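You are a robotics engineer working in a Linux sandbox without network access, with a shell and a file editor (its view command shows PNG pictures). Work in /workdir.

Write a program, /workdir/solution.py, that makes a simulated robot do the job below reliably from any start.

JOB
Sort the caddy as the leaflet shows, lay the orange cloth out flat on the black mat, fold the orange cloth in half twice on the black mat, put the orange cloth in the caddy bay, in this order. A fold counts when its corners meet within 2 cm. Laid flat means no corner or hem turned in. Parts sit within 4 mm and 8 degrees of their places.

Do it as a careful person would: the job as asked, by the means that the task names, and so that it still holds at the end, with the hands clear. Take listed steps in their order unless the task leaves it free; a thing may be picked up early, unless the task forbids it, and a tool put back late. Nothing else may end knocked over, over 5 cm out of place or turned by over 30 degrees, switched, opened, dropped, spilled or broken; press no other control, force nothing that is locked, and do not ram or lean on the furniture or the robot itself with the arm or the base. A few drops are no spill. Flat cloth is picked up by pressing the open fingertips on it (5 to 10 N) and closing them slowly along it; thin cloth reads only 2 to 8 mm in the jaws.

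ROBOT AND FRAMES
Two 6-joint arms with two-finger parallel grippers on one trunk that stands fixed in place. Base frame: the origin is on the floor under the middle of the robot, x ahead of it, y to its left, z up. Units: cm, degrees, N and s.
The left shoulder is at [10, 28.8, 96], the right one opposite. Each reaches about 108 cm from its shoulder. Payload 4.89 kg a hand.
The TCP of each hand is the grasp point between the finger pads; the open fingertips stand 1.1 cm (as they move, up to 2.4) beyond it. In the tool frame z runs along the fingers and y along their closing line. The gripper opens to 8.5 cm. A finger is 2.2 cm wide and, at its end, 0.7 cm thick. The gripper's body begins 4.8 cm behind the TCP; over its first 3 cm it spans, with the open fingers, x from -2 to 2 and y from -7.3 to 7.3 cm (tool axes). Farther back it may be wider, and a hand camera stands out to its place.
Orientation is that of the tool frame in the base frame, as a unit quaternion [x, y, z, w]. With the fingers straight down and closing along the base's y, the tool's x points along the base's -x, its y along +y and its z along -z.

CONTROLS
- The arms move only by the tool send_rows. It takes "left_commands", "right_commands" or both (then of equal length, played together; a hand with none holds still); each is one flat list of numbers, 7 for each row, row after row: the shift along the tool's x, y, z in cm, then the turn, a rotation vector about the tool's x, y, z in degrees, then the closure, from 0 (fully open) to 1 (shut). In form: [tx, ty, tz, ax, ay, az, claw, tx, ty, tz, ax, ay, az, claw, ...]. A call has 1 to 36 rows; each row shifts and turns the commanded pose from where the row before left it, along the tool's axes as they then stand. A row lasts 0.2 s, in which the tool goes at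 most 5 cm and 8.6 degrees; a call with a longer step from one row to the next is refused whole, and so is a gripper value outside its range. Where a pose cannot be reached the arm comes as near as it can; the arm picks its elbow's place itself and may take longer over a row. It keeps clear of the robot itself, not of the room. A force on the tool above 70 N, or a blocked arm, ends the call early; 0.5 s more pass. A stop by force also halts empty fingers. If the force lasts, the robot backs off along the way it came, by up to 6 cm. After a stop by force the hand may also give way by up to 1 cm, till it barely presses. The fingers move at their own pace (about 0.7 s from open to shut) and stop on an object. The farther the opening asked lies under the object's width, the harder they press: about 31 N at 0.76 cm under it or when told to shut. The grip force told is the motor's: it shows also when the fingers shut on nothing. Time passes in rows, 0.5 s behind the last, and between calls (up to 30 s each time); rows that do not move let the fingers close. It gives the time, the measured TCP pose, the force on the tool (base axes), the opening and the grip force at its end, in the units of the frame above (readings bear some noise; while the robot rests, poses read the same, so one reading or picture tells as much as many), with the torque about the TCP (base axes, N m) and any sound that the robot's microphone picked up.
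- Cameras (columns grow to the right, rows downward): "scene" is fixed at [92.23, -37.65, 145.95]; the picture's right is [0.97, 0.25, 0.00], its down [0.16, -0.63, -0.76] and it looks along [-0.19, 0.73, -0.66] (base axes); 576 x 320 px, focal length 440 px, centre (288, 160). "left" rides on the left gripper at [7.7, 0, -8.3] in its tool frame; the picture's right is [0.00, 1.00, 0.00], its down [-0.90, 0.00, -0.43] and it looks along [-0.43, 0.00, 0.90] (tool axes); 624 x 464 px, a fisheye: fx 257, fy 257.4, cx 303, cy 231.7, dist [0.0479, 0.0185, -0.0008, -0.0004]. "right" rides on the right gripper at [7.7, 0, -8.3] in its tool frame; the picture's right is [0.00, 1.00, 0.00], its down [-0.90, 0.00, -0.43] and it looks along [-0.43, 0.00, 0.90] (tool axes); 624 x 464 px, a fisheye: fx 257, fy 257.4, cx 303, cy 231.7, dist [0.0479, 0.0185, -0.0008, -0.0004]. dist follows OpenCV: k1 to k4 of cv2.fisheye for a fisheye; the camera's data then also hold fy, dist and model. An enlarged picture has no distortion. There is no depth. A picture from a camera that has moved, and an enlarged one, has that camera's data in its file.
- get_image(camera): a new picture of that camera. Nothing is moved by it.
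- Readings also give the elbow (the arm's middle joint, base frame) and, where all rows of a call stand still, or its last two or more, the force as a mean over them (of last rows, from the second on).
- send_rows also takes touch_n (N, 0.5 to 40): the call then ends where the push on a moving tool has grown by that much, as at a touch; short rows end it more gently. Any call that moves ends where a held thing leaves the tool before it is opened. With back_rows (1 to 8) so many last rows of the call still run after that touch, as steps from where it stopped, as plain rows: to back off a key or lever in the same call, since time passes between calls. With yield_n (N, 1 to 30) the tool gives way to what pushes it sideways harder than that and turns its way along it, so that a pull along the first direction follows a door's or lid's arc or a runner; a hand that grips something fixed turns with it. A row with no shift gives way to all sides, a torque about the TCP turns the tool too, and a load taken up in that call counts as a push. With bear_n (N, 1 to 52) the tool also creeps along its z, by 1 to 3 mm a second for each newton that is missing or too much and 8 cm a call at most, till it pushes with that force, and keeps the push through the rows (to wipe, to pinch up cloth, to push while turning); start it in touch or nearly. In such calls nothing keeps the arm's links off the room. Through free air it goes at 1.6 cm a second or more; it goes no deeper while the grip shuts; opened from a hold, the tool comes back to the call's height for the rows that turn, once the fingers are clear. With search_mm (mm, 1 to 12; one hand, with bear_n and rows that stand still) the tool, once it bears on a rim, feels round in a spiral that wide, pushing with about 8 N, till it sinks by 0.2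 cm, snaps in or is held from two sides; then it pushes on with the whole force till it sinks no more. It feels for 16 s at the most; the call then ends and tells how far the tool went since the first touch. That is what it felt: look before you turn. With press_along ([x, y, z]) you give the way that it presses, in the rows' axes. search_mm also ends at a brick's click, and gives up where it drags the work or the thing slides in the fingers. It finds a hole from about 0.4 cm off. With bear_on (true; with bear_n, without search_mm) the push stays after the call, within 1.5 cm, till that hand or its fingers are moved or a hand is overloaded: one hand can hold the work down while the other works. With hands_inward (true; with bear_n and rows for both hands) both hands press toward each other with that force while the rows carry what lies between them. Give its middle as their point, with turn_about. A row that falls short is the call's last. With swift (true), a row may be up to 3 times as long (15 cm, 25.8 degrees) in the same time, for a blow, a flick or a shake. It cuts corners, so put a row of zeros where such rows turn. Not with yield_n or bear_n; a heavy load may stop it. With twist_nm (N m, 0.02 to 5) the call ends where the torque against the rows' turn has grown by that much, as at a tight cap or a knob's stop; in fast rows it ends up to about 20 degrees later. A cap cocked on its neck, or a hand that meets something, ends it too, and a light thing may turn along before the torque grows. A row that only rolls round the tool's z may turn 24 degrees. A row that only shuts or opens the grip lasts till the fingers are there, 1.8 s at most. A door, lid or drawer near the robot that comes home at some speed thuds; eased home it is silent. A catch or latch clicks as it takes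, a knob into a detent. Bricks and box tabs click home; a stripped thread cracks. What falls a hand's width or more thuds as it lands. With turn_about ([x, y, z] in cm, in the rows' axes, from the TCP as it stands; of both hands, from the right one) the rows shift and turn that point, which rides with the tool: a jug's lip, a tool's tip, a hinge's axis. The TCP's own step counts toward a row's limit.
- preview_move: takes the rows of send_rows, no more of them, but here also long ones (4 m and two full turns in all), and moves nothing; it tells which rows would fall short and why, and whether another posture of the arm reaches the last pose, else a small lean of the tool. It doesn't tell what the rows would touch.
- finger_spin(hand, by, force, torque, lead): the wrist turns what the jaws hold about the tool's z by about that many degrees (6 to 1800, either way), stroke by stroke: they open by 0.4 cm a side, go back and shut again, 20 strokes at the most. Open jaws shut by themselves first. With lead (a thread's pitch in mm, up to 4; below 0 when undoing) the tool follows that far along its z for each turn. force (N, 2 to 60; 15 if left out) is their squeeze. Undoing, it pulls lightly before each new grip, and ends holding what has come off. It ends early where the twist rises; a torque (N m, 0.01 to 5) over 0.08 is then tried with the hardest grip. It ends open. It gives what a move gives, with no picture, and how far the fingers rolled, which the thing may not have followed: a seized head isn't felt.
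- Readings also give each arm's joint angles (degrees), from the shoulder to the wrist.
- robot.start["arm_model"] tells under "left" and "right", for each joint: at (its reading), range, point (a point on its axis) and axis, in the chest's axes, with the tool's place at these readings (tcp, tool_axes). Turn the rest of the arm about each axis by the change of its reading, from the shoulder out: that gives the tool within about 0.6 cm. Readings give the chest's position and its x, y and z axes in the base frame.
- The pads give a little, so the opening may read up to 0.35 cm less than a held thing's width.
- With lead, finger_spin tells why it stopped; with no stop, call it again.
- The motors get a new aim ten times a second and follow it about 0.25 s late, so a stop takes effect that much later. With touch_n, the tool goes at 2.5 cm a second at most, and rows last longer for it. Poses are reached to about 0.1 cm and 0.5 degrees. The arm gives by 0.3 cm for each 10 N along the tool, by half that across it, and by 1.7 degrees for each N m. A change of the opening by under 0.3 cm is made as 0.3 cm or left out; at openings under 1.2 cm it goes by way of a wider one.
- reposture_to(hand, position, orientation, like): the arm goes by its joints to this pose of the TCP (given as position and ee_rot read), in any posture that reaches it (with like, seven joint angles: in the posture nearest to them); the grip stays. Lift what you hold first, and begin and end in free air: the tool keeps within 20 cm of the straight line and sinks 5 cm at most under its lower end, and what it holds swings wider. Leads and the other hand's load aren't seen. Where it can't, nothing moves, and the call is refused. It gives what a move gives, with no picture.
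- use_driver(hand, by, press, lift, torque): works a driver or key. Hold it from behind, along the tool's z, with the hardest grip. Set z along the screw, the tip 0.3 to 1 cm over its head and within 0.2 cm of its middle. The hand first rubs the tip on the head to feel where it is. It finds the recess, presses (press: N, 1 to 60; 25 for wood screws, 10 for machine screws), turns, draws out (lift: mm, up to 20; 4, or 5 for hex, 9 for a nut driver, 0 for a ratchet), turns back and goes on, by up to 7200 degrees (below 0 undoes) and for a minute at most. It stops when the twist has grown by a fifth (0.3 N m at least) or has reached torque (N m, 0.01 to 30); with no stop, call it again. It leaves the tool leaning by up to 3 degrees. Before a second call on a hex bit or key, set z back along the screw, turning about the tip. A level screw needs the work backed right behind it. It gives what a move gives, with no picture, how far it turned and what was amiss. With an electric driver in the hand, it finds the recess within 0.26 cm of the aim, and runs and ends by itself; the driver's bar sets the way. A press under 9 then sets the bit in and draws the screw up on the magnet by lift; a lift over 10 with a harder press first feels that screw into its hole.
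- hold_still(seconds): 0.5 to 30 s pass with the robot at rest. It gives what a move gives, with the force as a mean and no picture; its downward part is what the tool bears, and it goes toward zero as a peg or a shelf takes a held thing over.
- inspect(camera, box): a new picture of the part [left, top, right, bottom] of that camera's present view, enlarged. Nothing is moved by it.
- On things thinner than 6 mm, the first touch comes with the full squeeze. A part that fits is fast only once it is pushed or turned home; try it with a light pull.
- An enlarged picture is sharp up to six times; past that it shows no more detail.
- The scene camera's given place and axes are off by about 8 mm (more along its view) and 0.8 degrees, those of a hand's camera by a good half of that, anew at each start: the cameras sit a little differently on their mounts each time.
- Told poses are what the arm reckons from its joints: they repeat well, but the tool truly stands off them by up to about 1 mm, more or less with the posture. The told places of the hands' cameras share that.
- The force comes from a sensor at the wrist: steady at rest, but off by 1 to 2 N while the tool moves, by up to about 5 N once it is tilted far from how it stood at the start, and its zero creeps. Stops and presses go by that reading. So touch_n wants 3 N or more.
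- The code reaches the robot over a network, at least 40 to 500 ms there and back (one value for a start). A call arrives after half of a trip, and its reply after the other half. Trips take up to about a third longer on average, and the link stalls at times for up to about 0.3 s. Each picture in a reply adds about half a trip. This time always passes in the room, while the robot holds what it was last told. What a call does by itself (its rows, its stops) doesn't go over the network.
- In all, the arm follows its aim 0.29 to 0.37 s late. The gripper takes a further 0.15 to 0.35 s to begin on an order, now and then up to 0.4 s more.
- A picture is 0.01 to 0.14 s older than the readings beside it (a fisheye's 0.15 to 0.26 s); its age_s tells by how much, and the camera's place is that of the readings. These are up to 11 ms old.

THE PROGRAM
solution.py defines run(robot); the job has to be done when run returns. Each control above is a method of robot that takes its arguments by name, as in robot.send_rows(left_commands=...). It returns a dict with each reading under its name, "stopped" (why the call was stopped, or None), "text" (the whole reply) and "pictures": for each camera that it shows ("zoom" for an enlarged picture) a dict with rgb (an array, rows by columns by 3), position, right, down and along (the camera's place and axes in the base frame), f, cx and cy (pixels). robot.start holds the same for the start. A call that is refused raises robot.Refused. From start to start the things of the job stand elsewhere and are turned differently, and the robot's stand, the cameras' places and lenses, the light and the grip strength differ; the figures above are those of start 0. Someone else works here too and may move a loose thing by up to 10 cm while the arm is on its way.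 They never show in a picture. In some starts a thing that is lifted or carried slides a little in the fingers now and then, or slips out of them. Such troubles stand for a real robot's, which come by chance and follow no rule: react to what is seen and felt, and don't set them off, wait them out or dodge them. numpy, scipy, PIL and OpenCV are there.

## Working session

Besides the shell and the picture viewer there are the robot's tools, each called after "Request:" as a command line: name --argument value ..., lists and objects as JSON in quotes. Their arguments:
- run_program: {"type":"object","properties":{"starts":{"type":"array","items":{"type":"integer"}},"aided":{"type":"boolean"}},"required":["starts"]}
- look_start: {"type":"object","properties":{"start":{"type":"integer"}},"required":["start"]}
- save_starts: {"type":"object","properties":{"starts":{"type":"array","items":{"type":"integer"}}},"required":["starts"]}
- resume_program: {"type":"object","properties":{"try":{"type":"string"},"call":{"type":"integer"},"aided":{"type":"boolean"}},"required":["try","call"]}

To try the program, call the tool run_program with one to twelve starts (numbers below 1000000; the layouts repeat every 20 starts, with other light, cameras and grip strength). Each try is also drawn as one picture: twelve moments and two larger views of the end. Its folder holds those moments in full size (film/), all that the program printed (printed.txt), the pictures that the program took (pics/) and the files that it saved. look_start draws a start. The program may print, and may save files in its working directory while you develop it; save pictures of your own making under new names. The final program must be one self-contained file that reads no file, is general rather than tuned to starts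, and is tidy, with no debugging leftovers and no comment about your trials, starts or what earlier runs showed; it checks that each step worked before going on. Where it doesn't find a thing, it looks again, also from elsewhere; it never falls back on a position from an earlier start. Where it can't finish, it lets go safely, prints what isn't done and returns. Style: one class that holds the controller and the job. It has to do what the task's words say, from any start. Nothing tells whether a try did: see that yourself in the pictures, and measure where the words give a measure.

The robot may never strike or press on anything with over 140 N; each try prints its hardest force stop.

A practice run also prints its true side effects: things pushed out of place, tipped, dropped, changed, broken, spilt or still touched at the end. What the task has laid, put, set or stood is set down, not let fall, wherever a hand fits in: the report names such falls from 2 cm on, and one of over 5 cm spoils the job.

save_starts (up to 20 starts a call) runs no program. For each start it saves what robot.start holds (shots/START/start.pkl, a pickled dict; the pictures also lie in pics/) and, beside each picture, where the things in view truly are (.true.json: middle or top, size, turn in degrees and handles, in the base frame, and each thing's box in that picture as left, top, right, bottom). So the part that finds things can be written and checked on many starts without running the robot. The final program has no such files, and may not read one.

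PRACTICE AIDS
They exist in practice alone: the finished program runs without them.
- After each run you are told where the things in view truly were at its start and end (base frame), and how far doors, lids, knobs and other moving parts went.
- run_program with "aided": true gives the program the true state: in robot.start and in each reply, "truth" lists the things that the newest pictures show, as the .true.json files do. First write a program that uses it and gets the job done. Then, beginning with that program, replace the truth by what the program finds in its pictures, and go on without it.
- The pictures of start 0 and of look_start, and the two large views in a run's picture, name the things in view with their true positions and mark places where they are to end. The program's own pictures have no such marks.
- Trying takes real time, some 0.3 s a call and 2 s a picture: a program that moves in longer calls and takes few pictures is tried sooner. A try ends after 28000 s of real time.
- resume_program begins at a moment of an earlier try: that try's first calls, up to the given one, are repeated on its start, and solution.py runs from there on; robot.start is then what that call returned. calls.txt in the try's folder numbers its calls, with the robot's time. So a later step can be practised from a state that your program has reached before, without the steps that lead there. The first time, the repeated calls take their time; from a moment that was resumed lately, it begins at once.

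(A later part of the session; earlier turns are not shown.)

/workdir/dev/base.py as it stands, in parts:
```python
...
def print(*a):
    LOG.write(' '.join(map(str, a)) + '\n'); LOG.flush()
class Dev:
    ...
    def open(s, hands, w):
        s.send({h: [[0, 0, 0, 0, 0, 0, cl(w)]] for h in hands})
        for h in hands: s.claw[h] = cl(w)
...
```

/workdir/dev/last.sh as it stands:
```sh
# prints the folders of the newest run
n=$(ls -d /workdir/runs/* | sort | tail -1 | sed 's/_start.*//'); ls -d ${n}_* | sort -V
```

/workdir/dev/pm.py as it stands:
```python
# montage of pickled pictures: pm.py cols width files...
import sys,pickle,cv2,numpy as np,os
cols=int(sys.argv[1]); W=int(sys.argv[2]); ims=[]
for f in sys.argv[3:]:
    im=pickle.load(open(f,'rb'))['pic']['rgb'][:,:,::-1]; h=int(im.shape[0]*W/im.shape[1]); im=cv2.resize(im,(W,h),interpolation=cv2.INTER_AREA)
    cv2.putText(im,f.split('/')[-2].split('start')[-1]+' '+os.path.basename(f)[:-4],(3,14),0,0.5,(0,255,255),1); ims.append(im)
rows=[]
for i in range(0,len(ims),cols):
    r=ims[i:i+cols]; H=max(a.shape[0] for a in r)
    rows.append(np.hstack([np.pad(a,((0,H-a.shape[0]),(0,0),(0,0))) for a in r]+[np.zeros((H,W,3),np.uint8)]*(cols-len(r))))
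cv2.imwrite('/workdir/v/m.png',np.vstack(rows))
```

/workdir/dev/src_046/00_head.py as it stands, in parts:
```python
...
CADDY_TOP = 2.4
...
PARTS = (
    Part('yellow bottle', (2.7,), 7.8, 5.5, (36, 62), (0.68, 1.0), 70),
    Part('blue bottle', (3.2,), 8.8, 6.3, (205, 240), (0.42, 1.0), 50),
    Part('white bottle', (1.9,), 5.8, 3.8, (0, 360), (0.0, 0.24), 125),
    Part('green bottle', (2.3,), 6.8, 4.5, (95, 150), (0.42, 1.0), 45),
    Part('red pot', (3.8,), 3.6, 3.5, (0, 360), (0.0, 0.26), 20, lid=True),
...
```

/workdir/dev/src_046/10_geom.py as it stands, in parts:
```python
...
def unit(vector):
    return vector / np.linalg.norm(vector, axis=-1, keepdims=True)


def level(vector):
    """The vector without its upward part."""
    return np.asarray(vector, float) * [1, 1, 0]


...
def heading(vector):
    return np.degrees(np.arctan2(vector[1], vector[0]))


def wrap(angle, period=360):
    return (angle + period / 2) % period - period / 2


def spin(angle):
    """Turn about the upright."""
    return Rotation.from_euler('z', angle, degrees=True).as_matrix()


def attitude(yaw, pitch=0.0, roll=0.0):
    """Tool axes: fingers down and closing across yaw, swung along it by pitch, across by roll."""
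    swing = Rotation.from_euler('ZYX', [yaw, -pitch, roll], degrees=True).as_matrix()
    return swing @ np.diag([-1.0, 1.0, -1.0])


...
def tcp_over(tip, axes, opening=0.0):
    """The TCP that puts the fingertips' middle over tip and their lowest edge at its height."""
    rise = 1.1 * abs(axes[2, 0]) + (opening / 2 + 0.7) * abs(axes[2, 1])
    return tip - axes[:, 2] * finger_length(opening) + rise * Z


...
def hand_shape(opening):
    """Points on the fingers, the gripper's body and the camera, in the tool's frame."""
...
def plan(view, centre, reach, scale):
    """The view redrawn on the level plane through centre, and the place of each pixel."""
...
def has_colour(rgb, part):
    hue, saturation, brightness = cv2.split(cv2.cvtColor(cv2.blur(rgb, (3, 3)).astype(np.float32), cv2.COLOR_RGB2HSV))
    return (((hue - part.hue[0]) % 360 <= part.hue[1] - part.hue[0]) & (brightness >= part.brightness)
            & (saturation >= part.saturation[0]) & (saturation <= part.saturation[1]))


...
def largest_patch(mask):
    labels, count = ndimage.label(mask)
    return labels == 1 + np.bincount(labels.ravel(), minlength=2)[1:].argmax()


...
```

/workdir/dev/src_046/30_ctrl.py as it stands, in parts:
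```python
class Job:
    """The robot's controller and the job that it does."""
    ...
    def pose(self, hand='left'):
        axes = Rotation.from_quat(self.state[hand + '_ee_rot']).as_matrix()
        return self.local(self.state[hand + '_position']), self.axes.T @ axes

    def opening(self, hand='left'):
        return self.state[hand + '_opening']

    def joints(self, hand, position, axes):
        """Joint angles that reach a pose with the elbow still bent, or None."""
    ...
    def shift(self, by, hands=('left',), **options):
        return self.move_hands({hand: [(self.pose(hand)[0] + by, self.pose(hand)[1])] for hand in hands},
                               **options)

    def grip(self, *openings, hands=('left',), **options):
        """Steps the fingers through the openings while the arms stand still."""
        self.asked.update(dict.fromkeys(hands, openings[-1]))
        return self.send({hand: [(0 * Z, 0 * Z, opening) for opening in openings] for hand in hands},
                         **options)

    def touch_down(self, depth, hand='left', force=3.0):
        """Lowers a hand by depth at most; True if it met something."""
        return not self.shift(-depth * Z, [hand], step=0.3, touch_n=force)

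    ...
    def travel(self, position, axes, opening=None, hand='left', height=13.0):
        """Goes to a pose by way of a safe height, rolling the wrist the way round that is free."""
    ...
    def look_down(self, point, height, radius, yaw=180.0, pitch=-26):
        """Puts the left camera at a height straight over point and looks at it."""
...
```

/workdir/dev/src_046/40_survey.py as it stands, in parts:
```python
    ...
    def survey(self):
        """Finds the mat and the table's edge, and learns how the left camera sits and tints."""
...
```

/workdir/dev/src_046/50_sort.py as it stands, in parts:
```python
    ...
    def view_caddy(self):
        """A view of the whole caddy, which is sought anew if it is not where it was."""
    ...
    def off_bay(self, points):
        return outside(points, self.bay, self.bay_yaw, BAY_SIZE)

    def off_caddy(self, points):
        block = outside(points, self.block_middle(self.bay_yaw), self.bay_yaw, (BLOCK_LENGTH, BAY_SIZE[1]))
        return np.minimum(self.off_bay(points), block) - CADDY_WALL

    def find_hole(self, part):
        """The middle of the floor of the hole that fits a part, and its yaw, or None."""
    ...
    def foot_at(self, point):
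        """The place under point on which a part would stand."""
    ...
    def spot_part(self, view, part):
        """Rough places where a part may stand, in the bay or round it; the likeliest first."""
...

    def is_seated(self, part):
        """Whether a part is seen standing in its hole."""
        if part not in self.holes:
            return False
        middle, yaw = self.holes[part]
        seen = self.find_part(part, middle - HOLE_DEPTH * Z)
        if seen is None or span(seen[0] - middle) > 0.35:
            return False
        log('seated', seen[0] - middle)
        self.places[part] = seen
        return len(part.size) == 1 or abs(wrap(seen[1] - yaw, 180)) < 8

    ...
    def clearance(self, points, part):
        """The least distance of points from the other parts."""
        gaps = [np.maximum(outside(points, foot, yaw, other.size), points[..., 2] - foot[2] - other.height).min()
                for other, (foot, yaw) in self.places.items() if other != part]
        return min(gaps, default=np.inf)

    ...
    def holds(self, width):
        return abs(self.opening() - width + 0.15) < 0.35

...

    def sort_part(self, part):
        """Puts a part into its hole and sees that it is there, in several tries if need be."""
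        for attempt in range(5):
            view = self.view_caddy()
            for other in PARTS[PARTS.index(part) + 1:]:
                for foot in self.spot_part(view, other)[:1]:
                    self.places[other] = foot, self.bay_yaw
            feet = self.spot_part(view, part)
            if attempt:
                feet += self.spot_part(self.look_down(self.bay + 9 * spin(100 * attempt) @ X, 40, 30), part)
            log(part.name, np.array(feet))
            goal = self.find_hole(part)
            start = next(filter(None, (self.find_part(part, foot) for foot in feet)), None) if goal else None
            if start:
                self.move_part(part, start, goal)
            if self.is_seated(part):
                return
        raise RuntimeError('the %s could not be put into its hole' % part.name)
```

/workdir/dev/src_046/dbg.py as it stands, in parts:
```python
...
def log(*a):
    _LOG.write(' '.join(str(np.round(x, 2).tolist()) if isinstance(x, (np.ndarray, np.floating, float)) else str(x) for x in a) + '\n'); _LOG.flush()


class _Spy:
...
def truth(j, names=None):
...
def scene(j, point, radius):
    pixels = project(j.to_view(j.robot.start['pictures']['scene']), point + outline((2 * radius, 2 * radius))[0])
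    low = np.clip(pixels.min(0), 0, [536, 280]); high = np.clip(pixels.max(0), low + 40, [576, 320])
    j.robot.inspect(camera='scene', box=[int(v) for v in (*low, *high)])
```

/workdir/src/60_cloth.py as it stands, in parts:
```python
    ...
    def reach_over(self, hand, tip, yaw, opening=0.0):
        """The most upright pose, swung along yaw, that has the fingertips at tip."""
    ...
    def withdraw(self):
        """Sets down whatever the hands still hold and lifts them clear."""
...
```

```bash
cd /workdir; sed -n 48,237p src/10_geom.py
```

```text
def outside(points, middle, yaw, size):
    """How far points lie outside a circle or rectangle, as seen from above."""
    offset = (points - middle) @ spin(yaw)
    if len(size) == 1:
        return span(offset) - size[0] / 2
    return (np.abs(offset[..., :2]) - np.array(size) / 2).max(-1)


def hand_shape(opening):
    """Points on the fingers, the gripper's body and the camera, in the tool's frame."""
    fingers = [(x, side * (opening / 2 + share * (0.8 + 0.46 * back)), finger_length(opening) - back)
               for back in np.linspace(0, 5.1, 9) for x in (-1.2, 0, 1.2)
               for share in (0, 0.5, 1) for side in (-1, 1)]
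    body = itertools.product((-2, 0, 2), np.linspace(-1, 1, 11) * (4.5 + opening / 3), (-4.8, -7.8))
    camera = itertools.product((4, 7, 10), (-2.5, 0, 2.5), (-6, -10))
    return np.array([*fingers, *body, *camera])


def outline(size, count=96):
    """Points and normals round a circle (diameter,) or a rectangle (length, width)."""
    if len(size) == 1:
        angles = np.linspace(0, 2 * np.pi, count, endpoint=False)
        normals = np.c_[np.cos(angles), np.sin(angles), 0 * angles]
        return normals * size[0] / 2, normals
    half = np.r_[size, 0] / 2
    normals = np.repeat([X, Y, -X, -Y], count // 4, axis=0)
    along = np.tile(np.linspace(-0.92, 0.92, count // 4), 4)[:, None]
    return (normals + np.cross(Z, normals) * along) * half, normals


# ---------------------------------------------------------------- pictures

def bend(view, angle):
    """Distance from the picture's centre, in focal lengths, of a ray this far off the axis."""
    if view.dist is None:
        return np.tan(np.minimum(angle, 1.5))
    return angle * np.polyval([*view.dist[::-1], 1], angle ** 2)


def project(view, points):
    local = (points - view.origin) @ view.axes
    radius = span(local) + 1e-9
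    scale = bend(view, np.arctan2(radius, local[..., 2])) / radius
    return local[..., :2] * scale[..., None] * view.focal + view.centre


def rays(view, pixels):
    offset = (np.asarray(pixels, float) - view.centre) / view.focal
    radius = span(offset) + 1e-9
    table = np.linspace(0, 1.45, 2000)
    angle = np.interp(radius, bend(view, table), table)
    across = offset * (np.sin(angle) / radius)[..., None]
    return np.concatenate([across, np.cos(angle)[..., None]], -1) @ view.axes.T


def on_plane(view, pixels, height):
    """Where the pixels' rays meet a level plane."""
    way = rays(view, pixels)
    return view.origin + way * ((height - view.origin[2]) / way[..., 2])[..., None]


def plan(view, centre, reach, scale):
    """The view redrawn on the level plane through centre, and the place of each pixel."""
    steps = np.arange(-round(reach * scale), round(reach * scale) + 1) / scale
    xs, ys = np.meshgrid(steps, steps)
    places = centre + np.dstack([xs, ys, 0 * xs])
    pixels = project(view, places).astype(np.float32)
    shrink = view.focal[0] / np.linalg.norm(centre - view.origin) / scale
    rgb = cv2.GaussianBlur(view.rgb, (0, 0), shrink / 2) if shrink > 1.3 else view.rgb
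    return cv2.remap(rgb, pixels[..., 0], pixels[..., 1], cv2.INTER_LINEAR), places


def edge_field(rgb, floor):
    """Edges as complex numbers: twice the normal's angle, and a strength that saturates."""
    logs = cv2.GaussianBlur(np.log(rgb + np.float32(15)), (0, 0), 1.0)
    slope = cv2.Sobel(logs, -1, 1, 0) / 8 + 1j * cv2.Sobel(logs, -1, 0, 1) / 8
    field = (slope ** 2).mean(2)
    strength = np.sqrt(np.abs(field)) + 1e-9
    return field / strength / (strength + floor) * ndimage.minimum_filter(rgb.any(2), 7)


def match_outline(view, centre, size, reach, scale, yaws=(0.0,), allowed=None, floor=0.02):
    """Best fit of a level outline within reach of centre: its middle, yaw and score (0 to 1).

    allowed(rgb, places) may tell where the middle can lie.
    """
    rim = np.linalg.norm(size) / 2 + 4 / scale
    rgb, places = plan(view, centre, reach + rim, scale)
    field = edge_field(rgb, floor)
    free = span(places - centre) <= reach
    if allowed is not None:
        free &= allowed(rgb, places)
    points, normals = outline(size)
    mid = int(rim * scale)

    def turned(yaw):
        turn = spin(yaw).T
        return (points @ turn)[:, 1::-1] * scale, (normals @ turn @ [1, -1j, 0]) ** 2 / len(points)

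    best = (-np.inf, 0, 0, 0)
    for yaw in yaws:
        cells, weights = turned(yaw)
        kernel = np.zeros((2 * mid + 1,) * 2, complex)
        np.add.at(kernel, tuple(np.round(cells + mid).astype(int).T), weights)
        score = cv2.filter2D(field.real, -1, kernel.real) - cv2.filter2D(field.imag, -1, kernel.imag)
        score = np.where(free, score, -1)
        best = max(best, (score.max(), *np.unravel_index(score.argmax(), score.shape), yaw))
    if best[0] <= 0:
        return centre, 0.0, 0.0

    def misfit(guess):
        cells, weights = turned(guess[2])
        return -(ndimage.map_coordinates(field, (cells + guess[:2]).T, order=1) @ weights).real

    start = np.array(best[1:], float)
    fit = optimize.minimize(misfit, start, method='Nelder-Mead', options={
        'initial_simplex': np.vstack([start, start + np.eye(3)]), 'xatol': 0.03, 'fatol': 1e-3})
    row, column, yaw = fit.x
    return places[0, 0] + np.array([column, row, 0]) / scale, yaw * (len(size) > 1), -fit.fun


def remount(view, error):
    """The view with its camera shifted by error[:3] and turned by error[3:], in its own axes."""
    turn = Rotation.from_rotvec(error[3:], degrees=True).as_matrix()
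    return view._replace(origin=view.origin + view.axes @ error[:3], axes=view.axes @ turn)


def has_colour(rgb, part):
    hue, saturation, brightness = cv2.split(cv2.cvtColor(cv2.blur(rgb, (3, 3)).astype(np.float32), cv2.COLOR_RGB2HSV))
    return (((hue - part.hue[0]) % 360 <= part.hue[1] - part.hue[0]) & (brightness >= part.brightness)
            & (saturation >= part.saturation[0]) & (saturation <= part.saturation[1]))


def may_stand(part, rgb, places):
    """Where in a plan the colours allow a part's middle to be."""
    across = part.size[-1] / span(places[0, 1] - places[0, 0])
    if part.lid:
        return ndimage.uniform_filter(has_colour(rgb, part), round(0.65 * across), float) > 0.8
    return cv2.distanceTransform(np.uint8(~has_colour(rgb, part)), cv2.DIST_L2, 5) < across / 2


def largest_patch(mask):
    labels, count = ndimage.label(mask)
    return labels == 1 + np.bincount(labels.ravel(), minlength=2)[1:].argmax()


def is_black(rgb, places):
    """Where a plan at one pixel a cm is black far and wide."""
    dark = (rgb.max(2) < 110) & (np.ptp(rgb, axis=2) < 25) & rgb.any(2)
    return ndimage.uniform_filter(dark.astype(float), 20) > 0.85


def trace_edge(view, points, normals, reach):
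    """The sharpest step from dark to light along each normal: its place, and whether it is clear."""
    offsets = np.arange(-reach, reach, 0.03)
    pixels = project(view, points[:, None] + normals[:, None] * offsets[:, None]).astype(np.float32)
    red = cv2.remap(view.rgb[..., 0].astype(np.float32), pixels[..., 0], pixels[..., 1], cv2.INTER_LINEAR)
    rise = ndimage.gaussian_filter1d(red, 3, axis=1, order=1)
    peak = (rise / ndimage.uniform_filter1d(red + 10, 15, axis=1)).argmax(1)
    near = np.abs(np.arange(len(offsets)) - peak[:, None]) < 8
    rise *= near
    weights = np.maximum(rise - 0.5 * rise.max(1, keepdims=True), 0) + 1e-9
    found = points + normals * (weights @ offsets / weights.sum(1))[:, None]
    return found, (rise.max(1) > 3) & ((red + ~near).min(1) > 0)


def fit_mat(views):
    """Fits the mat's edges in all views: the camera's error on its mount, the mat's middle and yaw."""
    normals = outline(MAT_SIZE)[1]
    guess = np.r_[np.zeros(10), MAT_SIZE]

    def misfit(guess, traces):
        gaps = []
        for view, (pixels, clear) in zip(views, traces):
            points = (on_plane(remount(view, guess[:6]), pixels, guess[8]) - guess[6:9]) @ spin(guess[9])
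            gaps.append(((points - outline(guess[10:])[0]) * normals).sum(1)[clear])
        return np.concatenate([*gaps, 0.02 * guess[:6]])

    for reach, tolerance in ((1.7, 0.4), (1.0, 0.1), (0.6, 0.03)):
        traces = []
        for view in views:
            moved, turn = remount(view, guess[:6]), spin(guess[9]).T
            found, clear = trace_edge(moved, outline(guess[10:])[0] @ turn + guess[6:9], normals @ turn, reach)
            traces.append((project(moved, found), clear))
        fit = optimize.least_squares(misfit, guess, loss='cauchy', f_scale=tolerance, args=(traces,))
        guess = fit.x
    if len(fit.fun) < 150 or np.median(np.abs(fit.fun)) > 0.08:
        raise RuntimeError('the edges of the black mat were not seen clearly')
    return guess[:6], guess[6:9], guess[9]
```

```bash
cd /workdir; python3 dev/pm.py 4 460 runs/043_start41/p030.pkl runs/043_start41/p033.pkl runs/043_start41/p038.pkl runs/043_start41/p003.pkl; python3 - <<'E'
import cv2
a=cv2.imread('/workdir/runs/043_start41/film.png'); print(a.shape)
E
grep -h "held thing left" -B3 -A6 runs/0[34]*_start*/log.txt | grep -E "STOP.*left hand|^carried|^lost|^(yellow|blue|white|green|red|pink|purple)" | cut -c1-90 | head -50
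```

```text
(1000, 1280, 3)
  #72 STOP stopped in row 10 (left hand): the held thing left the tool; the comma
carried 3.5 2.05 [-0.3, -0.5, 0.0]
  #182 STOP stopped in row 5 (left hand): the held thing left the tool; the comman
carried 5.5 1.61 [0.4, -0.9, -1.5]
  #288 STOP stopped in row 3 (left hand): the held thing left the tool; the comman
  #176 STOP stopped in row 8 (left hand): the held thing left the tool; the comman
carried 5.0 0.44 [0.1, -1.1, 0.6]
  #72 STOP stopped in row 9 (left hand): the held thing left the tool; the comman
carried 3.5 0.0 [-0.5, 0.3, 0.7]
  #153 STOP stopped in row 6 (left hand): the held thing left the tool; the comman
carried 5.5 0.0 [-1.5, -0.3, 1.1]
  #287 STOP stopped in row 13 (left hand): the held thing left the tool; the comma
  #381 STOP stopped in row 10 (left hand): the held thing left the tool; the comma
  #483 STOP stopped in row 17 (left hand): the held thing left the tool; the comma
  #89 STOP stopped in row 3 (left hand): the held thing left the tool; the comman
  #96 STOP stopped in row 3 (left hand): the held thing left the tool; the comman
  #131 STOP stopped in row 3 (left hand): the held thing left the tool; the comman
  #140 STOP stopped in row 3 (left hand): the held thing left the tool; the comman
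  #89 STOP stopped in row 3 (left hand): the held thing left the tool; the comman
  #228 STOP stopped in row 3 (left hand): the held thing left the tool; the comman
  #334 STOP stopped in row 2 (left hand): the held thing left the tool; the comman
  #70 STOP stopped in row 10 (left hand): the held thing left the tool; the comma
carried 3.5 0.0 [-0.3, 1.5, -0.7]
  #571 STOP stopped in row 3 (left hand): the held thing left the tool; the comman
  #226 STOP stopped in row 6 (left hand): the held thing left the tool; the comman
carried 5.0 0.0 [0.6, -0.7, -0.3]
  #46 STOP stopped in row 8 (left hand): the held thing left the tool; the comman
carried 3.5 0.0 [0.2, -1.6, -1.5]
  #127 STOP stopped in row 7 (left hand): the held thing left the tool; the comman
carried 3.5 0.0 [0.9, -0.6, -0.7]
```

View /workdir/v/m.png

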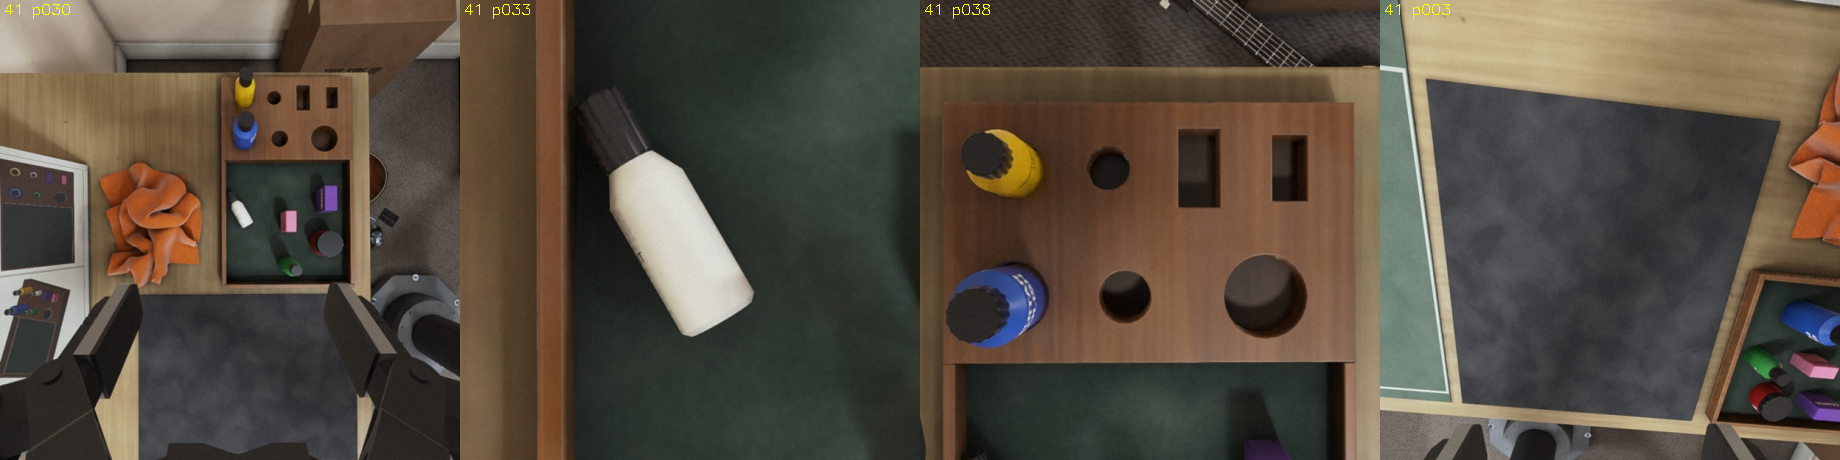

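```bash
cd /workdir; python3 - <<'E'
p='src/50_sort.py'; s=open(p).read()
s=s.replace('''    def is_seated(self, part):''','''    def find_lying(self, part, foot):
        """The middle of the base of a toppled part near a rough place and the way to its top, or None."""
        if part.lid:
            return None
        for _ in range(2):
            outline_height = part.size[-1] / 2 * len(part.size)
            rgb, places = plan(self.look_down(foot, 24, 7), foot + outline_height * Z, 6.5, 16)
            mask = ndimage.binary_closing(has_colour(rgb, part), iterations=3)
            patch = places[largest_patch(ndimage.binary_opening(mask, iterations=3))]
            if len(patch) < 600:
                return None
            middle, size, yaw = cv2.minAreaRect(patch[:, :2].astype(np.float32))
            foot = self.foot_at(np.r_[middle, 0])
        log('lying?', foot, size, yaw)
        if abs(min(size) - part.size[0]) > 0.5 or not part.rim - 0.3 < max(size) < part.height + 0.5:
            return None
        axis = spin(yaw) @ (X if size[0] > size[1] else Y)
        along = (patch - foot) @ axis
        if len(part.size) > 1:
            axis *= np.sign(-axis[0])
        elif np.sign(along[np.abs(along) > max(size) / 2 - 0.5]).sum() > 0:
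            axis = -axis
        return foot - max(size) / 2 * axis + part.size[-1] / 2 * Z, axis

    def is_seated(self, part):''')
s=s.replace('''    def sort_part(self, part):''','''    def stand_up(self, part, base, axis):
        """Stands a toppled part on the mat's near end; if the fingers have no room, only draws it clear."""
        width, floor = part.size[0], base - part.size[-1] / 2 * Z
        options = []
        for along, pitch in itertools.product(np.linspace(2.2, part.rim - 0.9, 3), (15, 5, -5)):
            axes = attitude(heading(-axis), pitch)
            position = tcp_over(floor + along * axis + 0.25 * Z, axes, width)
            hand = position + hand_shape(width + 0.8) @ axes.T
            walls = np.max([-self.off_bay(hand), self.off_caddy(hand), hand[:, 2] - CADDY_TOP], axis=0).min()
            room = min(self.clearance(hand, part), walls, 0.5)
            if room > -0.2 and self.joints('left', position, axes) is not None:
                options.append((room + along / 20 + pitch / 100, position, axes, pitch))
        log('stand up', base, axis, len(options), *max(options, key=lambda option: option[0], default=[0, 0])[:2])
        if not options:
            return self.draw_clear(part, base + part.rim / 2 * axis + part.size[-1] / 2 * Z)
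        _, position, axes, pitch = max(options, key=lambda option: option[0])
        self.travel(position + 5 * Z, axes, width + 0.8)
        self.touch_down(5, force=5)
        self.grip(width - 0.8)
        self.grip(0)
        log('  took', self.opening(), self.pose()[0] - position)
        if self.holds(width):
            upright = attitude(-90, pitch - 90)
            end = np.array([8, self.table_edge + 4.5, 0]) + upright @ axes.T @ (self.pose()[0] - base)
            self.travel(end + 1.5 * Z, upright, height=17)
            self.touch_down(2.5)
            log('  stood', self.opening(), self.pose()[0] - end)
        self.grip(width + 2)
        position, axes = self.pose()
        position = position - 4 * axes[:, 2]
        self.move((position, axes), (position + 14 * Z, axes), step=1.5)

    def draw_clear(self, part, top):
        """Presses on the top of a lying part and draws it a little way toward the bay's middle."""
        way = unit(level(self.bay - top))
        position, axes = self.reach_over('left', top - 0.6 * way + Z, wrap(heading(way) - 90, 180) + 90)
        self.travel(position, axes, 0)
        if self.touch_down(1.8):
            self.move((self.pose()[0] + 3 * way, axes), step=0.3, bear_n=3)
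        self.shift(3 * Z, step=0.5)

    def sort_part(self, part):''')
a=s.index("        for attempt in range(5):"); b=s.index("            goal = self.find_hole(part)")
s=s[:a]+'''        for attempt in range(7):
            view = self.view_caddy()
            for other in PARTS[PARTS.index(part) + 1:]:
                for foot in self.spot_part(view, other)[:1]:
                    self.places[other] = foot, self.bay_yaw
            feet = self.spot_part(view, part)
            if attempt:
                feet += self.spot_part(self.look_down(self.bay + 9 * spin(100 * attempt) @ X, 40, 30), part)
                lying = next(filter(None, (self.find_lying(part, foot) for foot in feet[:2])), None)
                if lying:
                    self.stand_up(part, *lying)
                    continue
            log(part.name, np.array(feet))
'''+s[b:]
open(p,'w').write(s)
E
cat > /tmp/run7.py <<'E'


def run(robot):
    spy = _Spy(robot); j = Job(spy); spy.job = j
    rng = np.random.default_rng(int(abs(robot.start['left_position'][0]) * 1000))
    move, move_part, dropped = j.move, j.move_part, set()
    def my_part(part, start, goal):
        def my_move(*way, **k):
            if k == {'step': 2} and len(way) == 2 and part not in dropped and not part.lid:
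                dropped.add(part)
                a, b = way[0][0], way[1][0]; off = level(j.pose()[0] - start[0])
                x = j.bay[0] + 9.4 + rng.uniform(-1.5, -0.2) + off[0]
                t = np.clip((x - a[0]) / (b[0] - a[0]), 0, 1); p = a + t * (b - a)
                log('DROP', part.name, p - off)
                move(way[0], (p, way[0][1]), step=2)
                j.grip(j.opening() + 2.5); j.grip(j.opening()); 
                return False
            return move(*way, **k)
        j.move = my_move
        try: move_part(part, start, goal)
        finally: j.move = move
        scene(j, j.bay, 25); truth(j, [part.name.split()[0]])
    j.move_part = my_part
    stand_up = j.stand_up
    def my_stand(part, *a):
        stand_up(part, *a); scene(j, j.bay - 10 * X, 28); truth(j, [part.name.split()[0]])
    j.stand_up = my_stand
    try:
        j.survey()
        for part in PARTS:
            try: j.sort_part(part)
            except RuntimeError as e:
                log('FAIL', e); j.withdraw()
        log('DONE')
    except Exception:
        log(_tb.format_exc()[-600:])
E
sh mk.sh /tmp/run7.py
```

```text
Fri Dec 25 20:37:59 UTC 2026
```

Request:
run_program --starts '[0,1,2,3]' --aided true

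```text
start 0: the program ran to its end; ended at 207 s after 144 calls; force stops 0; side effects: none; picture: runs/047_start0/film.png
truly, at the start (base frame, cm): blue guitar polish bottle middle [83.8, 27.0, 79.1], turned -45.0 degrees; yellow fretboard oil bottle middle [88.5, 22.3, 78.6], turned -45.0 degrees; green string cleaner bottle middle [77.4, 25.3, 78.1], turned -45.0 degrees; white nut lubricant bottle middle [86.8, 15.9, 77.6], turned -45.0 degrees; red wax pot middle [75.7, 18.9, 76.5], turned -45.0 degrees; purple coarse fret eraser middle [80.4, 14.2, 76.7], turned -45.0 degrees; pink fine fret eraser middle [82.1, 20.6, 76.7], turned -45.0 degrees; orange cloth middle [96.6, 35.7, 75.6], its own corners [[96.6, 45.8, 74.1], [87.1, 35.0, 74.1], [99.2, 26.5, 74.1], [108.1, 36.4, 74.2]], 32% lying open; black mat top [66.5, 44.6, 74.2], turned -45.0 degrees; caddy bay top [82.1, 20.6, 74.7], turned -45.0 degrees
truly, at the end (base frame, cm): blue guitar polish bottle middle [61.6, 28.4, 78.6], turned 171.0 degrees; yellow fretboard oil bottle middle [84.3, 22.6, 76.0], turned -164.0 degrees; green string cleaner bottle middle [77.5, 25.3, 78.1], turned -45.0 degrees; white nut lubricant bottle middle [86.8, 16.0, 77.6], turned -45.0 degrees; red wax pot middle [75.7, 18.9, 76.5], turned -45.0 degrees; purple coarse fret eraser middle [80.4, 14.2, 76.7], turned -45.0 degrees; pink fine fret eraser middle [82.0, 20.6, 76.7], turned -47.0 degrees; orange cloth middle [96.6, 35.7, 75.6], its own corners [[96.6, 45.8, 74.1], [87.1, 35.0, 74.1], [99.2, 26.5, 74.1], [108.1, 36.4, 74.2]], 32% lying open; black mat top [66.5, 44.6, 74.2], turned -45.0 degrees; caddy bay top [82.1, 20.6, 74.7], turned -45.0 degrees; care kit caddy middle [86.4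, 16.4, 75.3], turned -45.0 degrees

start 1: the program ran to its end; ended at 971 s after 658 calls; force stops 1, the hardest at 70 N; side effects: none; picture: runs/047_start1/film.png
truly, at the start (base frame, cm): blue guitar polish bottle middle [83.8, 27.0, 79.1], turned -45.0 degrees; yellow fretboard oil bottle middle [88.5, 22.3, 78.6], turned -45.0 degrees; green string cleaner bottle middle [77.4, 25.2, 78.1], turned -45.0 degrees; white nut lubricant bottle middle [86.8, 15.9, 77.6], turned -45.0 degrees; red wax pot middle [75.7, 18.9, 76.5], turned -45.0 degrees; purple coarse fret eraser middle [80.4, 14.2, 76.7], turned -45.0 degrees; pink fine fret eraser middle [82.1, 20.6, 76.7], turned -45.0 degrees; orange cloth middle [96.6, 35.7, 75.6], its own corners [[96.6, 45.8, 74.1], [87.1, 35.0, 74.1], [99.2, 26.5, 74.1], [108.1, 36.4, 74.2]], 32% lying open; black mat top [66.5, 44.6, 74.2], turned -45.0 degrees; caddy bay top [82.1, 20.6, 74.7], turned -45.0 degrees; blue t-shirt middle [32.9, 81.8, 77.1], its own corners (two of the hem, then the upper outer ends) [[25.4, 80.7, 74.4], [29.5, 80.1, 74.4], [39.2, 78.3, 74.3], [22.3, 84.5, 74.3]], the middle of its top edge [43.8, 88.8, 75.6], 18% lying open
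truly, at the end (base frame, cm): blue guitar polish bottle middle [86.0, 23.5, 76.3], turned -136.0 degrees; yellow fretboard oil bottle middle [100.0, 12.0, 78.6], turned -47.0 degrees; green string cleaner bottle middle [91.8, 12.5, 78.1], turned -45.0 degrees; white nut lubricant bottle middle [96.8, 8.7, 77.6], turned -50.0 degrees; red wax pot middle [87.0, 7.7, 76.5], turned -45.0 degrees; purple coarse fret eraser middle [93.7, 5.6, 76.5], turned -129.0 degrees; pink fine fret eraser middle [83.9, 14.6, 76.2], turned -33.0 degrees; orange cloth middle [96.6, 35.7, 75.6], its own corners [[96.6, 45.8, 74.1], [87.1, 35.0, 74.1], [99.2, 26.5, 74.1], [108.1, 36.4, 74.2]], 32% lying open; black mat top [66.5, 44.6, 74.2], turned -45.0 degrees; caddy bay top [82.1, 20.6, 74.7], turned -45.0 degrees; care kit caddy middle [86.3, 16.3, 75.3], turned -45.0 degrees

start 2: the program ran to its end; ended at 314 s after 176 calls; force stops 6, the hardest at 368 N; side effects: none; picture: runs/047_start2/film.png
truly, at the start (base frame, cm): blue guitar polish bottle middle [83.8, 27.0, 79.1], turned -45.0 degrees; yellow fretboard oil bottle middle [88.5, 22.3, 78.6], turned -45.0 degrees; green string cleaner bottle middle [77.4, 25.2, 78.1], turned -45.0 degrees; white nut lubricant bottle middle [86.8, 15.9, 77.6], turned -45.0 degrees; red wax pot middle [75.7, 18.9, 76.5], turned -45.0 degrees; purple coarse fret eraser middle [80.4, 14.2, 76.7], turned -45.0 degrees; pink fine fret eraser middle [82.1, 20.6, 76.7], turned -45.0 degrees; orange cloth middle [96.6, 35.7, 75.6], its own corners [[96.6, 45.8, 74.1], [87.1, 35.0, 74.1], [99.2, 26.5, 74.1], [108.1, 36.4, 74.2]], 32% lying open; black mat top [66.5, 44.6, 74.2], turned -45.0 degrees; caddy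 bay top [82.1, 20.6, 74.7], turned -45.0 degrees; blue t-shirt middle [32.9, 81.8, 77.1], its own corners (two of the hem, then the upper outer ends) [[25.4, 80.7, 74.4], [29.5, 80.1, 74.4], [39.2, 78.3, 74.3], [22.3, 84.5, 74.3]], the middle of its top edge [43.8, 88.8, 75.6], 18% lying open; care kit caddy middle [86.3, 16.3, 75.3], turned -45.0 degrees
truly, at the end (base frame, cm): blue guitar polish bottle middle [61.1, 26.9, 78.6], turned 125.0 degrees; yellow fretboard oil bottle middle [85.8, 18.5, 76.0], turned -144.0 degrees; green string cleaner bottle middle [77.5, 25.3, 78.1], turned -45.0 degrees; white nut lubricant bottle middle [85.6, 15.0, 77.6], turned -42.0 degrees; red wax pot middle [75.8, 18.9, 76.5], turned -45.0 degrees; purple coarse fret eraser middle [80.4, 14.3, 76.7], turned -45.0 degrees; pink fine fret eraser middle [82.1, 20.6, 76.7], turned -48.0 degrees; orange cloth middle [96.6, 35.7, 75.6], its own corners [[96.6, 45.8, 74.1], [87.1, 35.0, 74.1], [99.2, 26.5, 74.1], [108.1, 36.4, 74.2]], 32% lying open; black mat top [66.5, 44.6, 74.2], turned -45.0 degrees; caddy bay top [82.2, 20.6, 74.7], turned -45.0 degrees; care kit caddy middle [86.4, 16.4, 75.3], turned -45.0 degrees; leaflet middle [103.1, 61.1, 87.3], turned -43.0 degrees

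start 3: the program ran to its end; ended at 271 s after 186 calls; force stops 0; side effects: none; picture: runs/047_start3/film.png
truly, at the start (base frame, cm): blue guitar polish bottle middle [83.8, 27.0, 79.1], turned -45.0 degrees; yellow fretboard oil bottle middle [88.5, 22.3, 78.6], turned -45.0 degrees; green string cleaner bottle middle [77.4, 25.2, 78.1], turned -45.0 degrees; white nut lubricant bottle middle [86.8, 15.9, 77.6], turned -45.0 degrees; red wax pot middle [75.7, 18.9, 76.5], turned -45.0 degrees; purple coarse fret eraser middle [80.4, 14.2, 76.7], turned -45.0 degrees; pink fine fret eraser middle [82.1, 20.6, 76.7], turned -45.0 degrees; orange cloth middle [96.6, 35.7, 75.6], its own corners [[96.6, 45.8, 74.1], [87.1, 35.0, 74.1], [99.2, 26.5, 74.1], [108.1, 36.4, 74.2]], 32% lying open; black mat top [66.5, 44.6, 74.2], turned -45.0 degrees; caddy bay top [82.1, 20.6, 74.7], turned -45.0 degrees; care kit caddy middle [86.3, 16.3, 75.3], turned -45.0 degrees
truly, at the end (base frame, cm): blue guitar polish bottle middle [61.1, 27.9, 78.6], turned -178.0 degrees; yellow fretboard oil bottle middle [100.0, 11.9, 78.6], turned -45.0 degrees; green string cleaner bottle middle [77.4, 25.2, 78.1], turned -45.0 degrees; white nut lubricant bottle middle [86.8, 15.9, 77.6], turned -45.0 degrees; red wax pot middle [75.7, 18.9, 76.5], turned -45.0 degrees; purple coarse fret eraser middle [80.4, 14.2, 76.7], turned -45.0 degrees; pink fine fret eraser middle [82.1, 20.6, 76.7], turned -45.0 degrees; orange cloth middle [96.6, 35.7, 75.6], its own corners [[96.6, 45.8, 74.1], [87.1, 35.0, 74.1], [99.2, 26.5, 74.1], [108.1, 36.4, 74.2]], 32% lying open; black mat top [66.5, 44.6, 74.2], turned -45.0 degrees; caddy bay top [82.1, 20.6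, 74.7], turned -45.0 degrees; care kit caddy middle [86.3, 16.3, 75.3], turned -45.0 degrees
```

```bash
cd /workdir; D=$(sh dev/last.sh); for d in $D; do echo $d; grep -E "DROP|true|lying|stand up|took|stood|FAIL|Error|STOP" $d/log.txt | cut -c1-110; done
```

```text
/workdir/runs/047_start0
DROP yellow bottle [36.56, -0.11, 9.22]
     true yellow [31.45, -0.09, 1.66] 55.0 90
lying? [32.26, -0.14, 0.5] (2.6875, 6.3125) 90.0
stand up [35.41, -0.14, 1.85] [-1.0, 0.0, 0.0] 5 0.48 [31.02, -0.14, 3.23]
  took 2.67 [0.05, 0.1, 0.05]
FAIL a place is out of reach
DROP blue bottle [37.03, 0.27, 10.05]
     true blue [31.8, -0.59, 1.86] -148.0 90
lying? [32.69, -0.87, 0.5] (3.2134146690368652, 7.469511985778809) 77.32
stand up [36.33, -1.69, 2.1] [-0.98, 0.22, 0.0] 7 0.6 [32.03, -0.72, 3.31]
  took 3.16 [-0.03, -0.01, 0.98]
  stood 3.16 [-0.14, 0.04, -0.41]
     true blue [7.86, -14.95, 4.16] 171.0 0
  #121 STOP stopped in row 26 (left hand): the arm was blocked (arm near the robot
FAIL an arm did not reach its place
FAIL an arm did not reach its place
FAIL an arm did not reach its place
FAIL an arm did not reach its place
FAIL an arm did not reach its place
FAIL an arm did not reach its place
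/workdir/runs/047_start1
DROP yellow bottle [36.23, -0.13, 9.22]
     true yellow [34.86, -0.25, 4.51] -47.0 0
lying? [34.76, -0.19, 0.5] (3.3145627975463867, 3.3587567806243896) 45.0
lying? [34.83, -0.17, 0.5] (3.3587567806243896, 3.358757257461548) 45.0
     true yellow [46.74, 0.41, 4.51] -47.0 0
DROP blue bottle [36.18, 0.21, 10.02]
     true blue [30.19, 0.19, 2.21] -135.0 90
lying? [31.08, 0.23, 0.5] (3.25, 7.5625) 90.0
stand up [34.86, 0.23, 2.1] [-1.0, 0.0, 0.0] 0 0 0
     true blue [28.7, -1.29, 2.21] -135.0 90
lying? [29.6, -1.21, 0.5] (3.25, 7.5625) 90.0
stand up [33.38, -1.21, 2.1] [-1.0, 0.0, 0.0] 9 0.39 [31.39, -1.21, 3.19]
  took 3.16 [0.12, -0.08, 0.13]
FAIL a place is out of reach
DROP white bottle [35.99, -5.85, 8.64]
     true white [36.04, -5.99, 3.51] -50.0 0
     true white [46.8, -4.18, 3.51] -50.0 0
DROP green bottle [36.36, -5.12, 10.55]
     true green [35.2, -5.28, 4.01] -45.0 0
     true green [40.57, -5.01, 4.01] -45.0 0
     true red [40.55, -11.8, 2.41] -45.0 0
DROP pink eraser [36.38, -9.13, 10.09]
     true pink [33.56, -8.88, 2.11] -38.0 90
lying? [33.52, -8.82, 0.5] (1.662567377090454, 4.338089466094971) 86.63
lying? [33.51, -8.83, 0.5] (1.6368763446807861, 4.319738864898682) 86.63
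     true pink [33.13, -8.88, 3.81] 155.0 90
lying? [33.46, -9.3, 0.5] (1.646183729171753, 4.301560401916504) 87.71
lying? [33.47, -9.3, 0.5] (1.6704256534576416, 4.347790241241455) 87.61
     true pink [33.63, -9.37, 2.11] -39.0 90
lying? [33.66, -9.28, 0.5] (1.625, 4.25) 90.0
lying? [33.65, -9.31, 0.5] (4.249999046325684, 1.624999761581421) -0.0
  #452 STOP stopped in row 1 (left hand): the force on the tool passed its limit a
  #453 STOP stopped in row 1 (left hand): the held thing left the tool; the comman
     true pink [32.43, -8.87, 2.11] 60.0 90
lying? [32.35, -8.81, 0.5] (1.644118309020996, 4.338381767272949) 81.25
lying? [32.36, -8.81, 0.5] (1.644118309020996, 4.333629608154297) 81.25
  #495 STOP stopped in row 1 (left hand): the held thing left the tool; the comman
     true pink [33.42, -8.45, 2.11] -37.0 90
lying? [33.34, -8.41, 0.5] (1.6501421928405762, 4.2787251472473145) 88.7
lying? [33.33, -8.41, 0.5] (1.625, 4.3125) 90.0
     true pink [33.42, -8.45, 2.11] 40.0 90
lying? [33.32, -8.38, 0.5] (1.625, 4.3125) 90.0
lying? [33.37, -8.38, 0.5] (1.625, 4.3125) 90.0
     true pink [32.92, -8.38, 3.81] -16.0 90
FAIL the pink eraser could not be put into its hole
DROP purple eraser [36.91, -10.63, 10.12]
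     true purple [33.91, -10.79, 2.41] -36.0 90
lying? [33.88, -10.81, 0.5] (4.385377407073975, 2.0103752613067627) 3.01
lying? [33.88, -10.81, 0.5] (4.385703086853027, 2.0127882957458496) 3.27
     true purple [46.78, -8.57, 2.41] -129.0 90
/workdir/runs/047_start2
DROP yellow bottle [37.08, 0.03, 9.2]
     true yellow [32.2, -0.01, 2.02] -140.0 90
lying? [33.08, 0.0, 0.5] (6.374999046325684, 2.749999523162842) 0.0
stand up [36.27, 0.0, 1.85] [-1.0, -0.0, -0.0] 4 0.4 [31.88, 0.0, 3.23]
  took 2.66 [0.0, 0.0, 0.14]
FAIL a place is out of reach
DROP blue bottle [37.0, 0.39, 9.97]
     true blue [41.68, 2.53, 4.22] -103.0 90
lying? [40.88, 2.06, 2.4] (7.695998668670654, 3.2370355129241943) 30.96
stand up [37.58, 0.08, 4.0] [0.86, 0.51, 0.0] 0 0 0
     true blue [39.34, 1.19, 4.22] -102.0 90
lying? [38.53, 0.75, 2.4] (7.665514945983887, 3.2774603366851807) 33.18
stand up [35.32, -1.35, 4.0] [0.84, 0.55, 0.0] 0 0 0
     true blue [33.97, 0.91, 2.92] -100.0 80
lying? [33.14, 0.38, 0.5] (7.783137798309326, 3.397538661956787) 33.69
stand up [36.38, 2.54, 2.1] [-0.83, -0.55, -0.0] 4 0.72 [31.72, -0.57, 3.19]
  took 3.17 [-0.13, -0.04, 0.03]
FAIL an arm did not reach its place
  #157 STOP stopped in row 5 (left hand): the force on the tool passed its limit a
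  #158 STOP stopped in row 1 (left hand): the force on the tool passed its limit a
FAIL an arm did not reach its place
  #159 STOP stopped in row 1 (left hand): the force on the tool passed its limit a
  #160 STOP stopped in row 1 (left hand): the force on the tool passed its limit a
  #161 STOP stopped in row 2 (left hand): the force on the tool passed its limit a
  #162 STOP stopped in row 2 (left hand): the force on the tool passed its limit a
FAIL an arm did not reach its place
FAIL an arm did not reach its place
FAIL an arm did not reach its place
FAIL an arm did not reach its place
/workdir/runs/047_start3
DROP yellow bottle [36.0, -0.01, 9.27]
     true yellow [35.79, -0.02, 4.61] -45.0 0
lying? [35.89, -0.06, 0.5] (3.3125, 3.375) 90.0
lying? [35.95, -0.04, 0.5] (3.3125, 3.3125) 90.0
     true yellow [46.67, 0.56, 4.61] -45.0 0
DROP blue bottle [36.94, 0.34, 9.98]
     true blue [31.4, 0.26, 2.31] -135.0 90
lying? [32.47, 0.26, 0.5] (3.25, 7.5625) 90.0
stand up [36.25, 0.26, 2.1] [-1.0, 0.0, 0.0] 0 0 0
     true blue [29.64, -1.66, 2.31] -135.0 90
lying? [30.63, -1.69, 0.5] (7.624999046325684, 3.249999523162842) -0.0
stand up [34.44, -1.69, 2.1] [-1.0, -0.0, -0.0] 3 0.73 [31.63, -1.69, 3.31]
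  took 3.15 [-0.09, -0.02, 0.12]
  stood 3.15 [-0.07, 0.07, -0.18]
     true blue [7.88, -15.69, 4.61] -178.0 0
  #163 STOP stopped in row 26 (left hand): the arm was blocked (arm near the robot
FAIL an arm did not reach its place
FAIL an arm did not reach its place
FAIL an arm did not reach its place
FAIL an arm did not reach its place
FAIL an arm did not reach its place
FAIL an arm did not reach its place
```

```bash
cd /workdir; ls; ls dev | head -50; wc -l src/*.py; cat fin.py; cat mk.sh
```

```text
__pycache__
dev
fin.py
mk.sh
pics
runs
shots
solution.py
src
start0
v
base.py
geo.py
last.sh
mont.py
off.py
ov.py
p1.py
p1lib.py
pm.py
src_027
src_029
src_034
src_038
src_040
src_046
   60 src/00_head.py
  237 src/10_geom.py
  140 src/20_clothsee.py
  178 src/30_ctrl.py
   50 src/40_survey.py
  303 src/50_sort.py
  373 src/60_cloth.py
   54 src/dbg.py
 1395 total
"""Builds the final solution.py from src/: drops the lines that only log."""
import ast, glob, re, subprocess
s = ''.join(open(f).read() for f in sorted(glob.glob('/workdir/src/[0-9]*.py')))
s = ''.join(l for l in s.splitlines(True) if not re.match(r'\s*(log|truth|scene)\(', l))
s = re.sub(r"VAR\.get\('\w+', ([^)]*)\)", r'\1', s)
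s += '\n\ndef run(robot):\n    Job(robot).run()\n'
ast.parse(s)
assert not re.search(r'VAR|_tb|_tm|truth|[^.]log\(', s)
open('/workdir/solution.py', 'w').write(s)
print(len(s.splitlines()), 'lines; longest', max(map(len, s.splitlines())))
cat /workdir/src/[0-9]*.py /workdir/src/dbg.py $1 > /workdir/solution.py; python3 -m py_compile /workdir/solution.py; date
```

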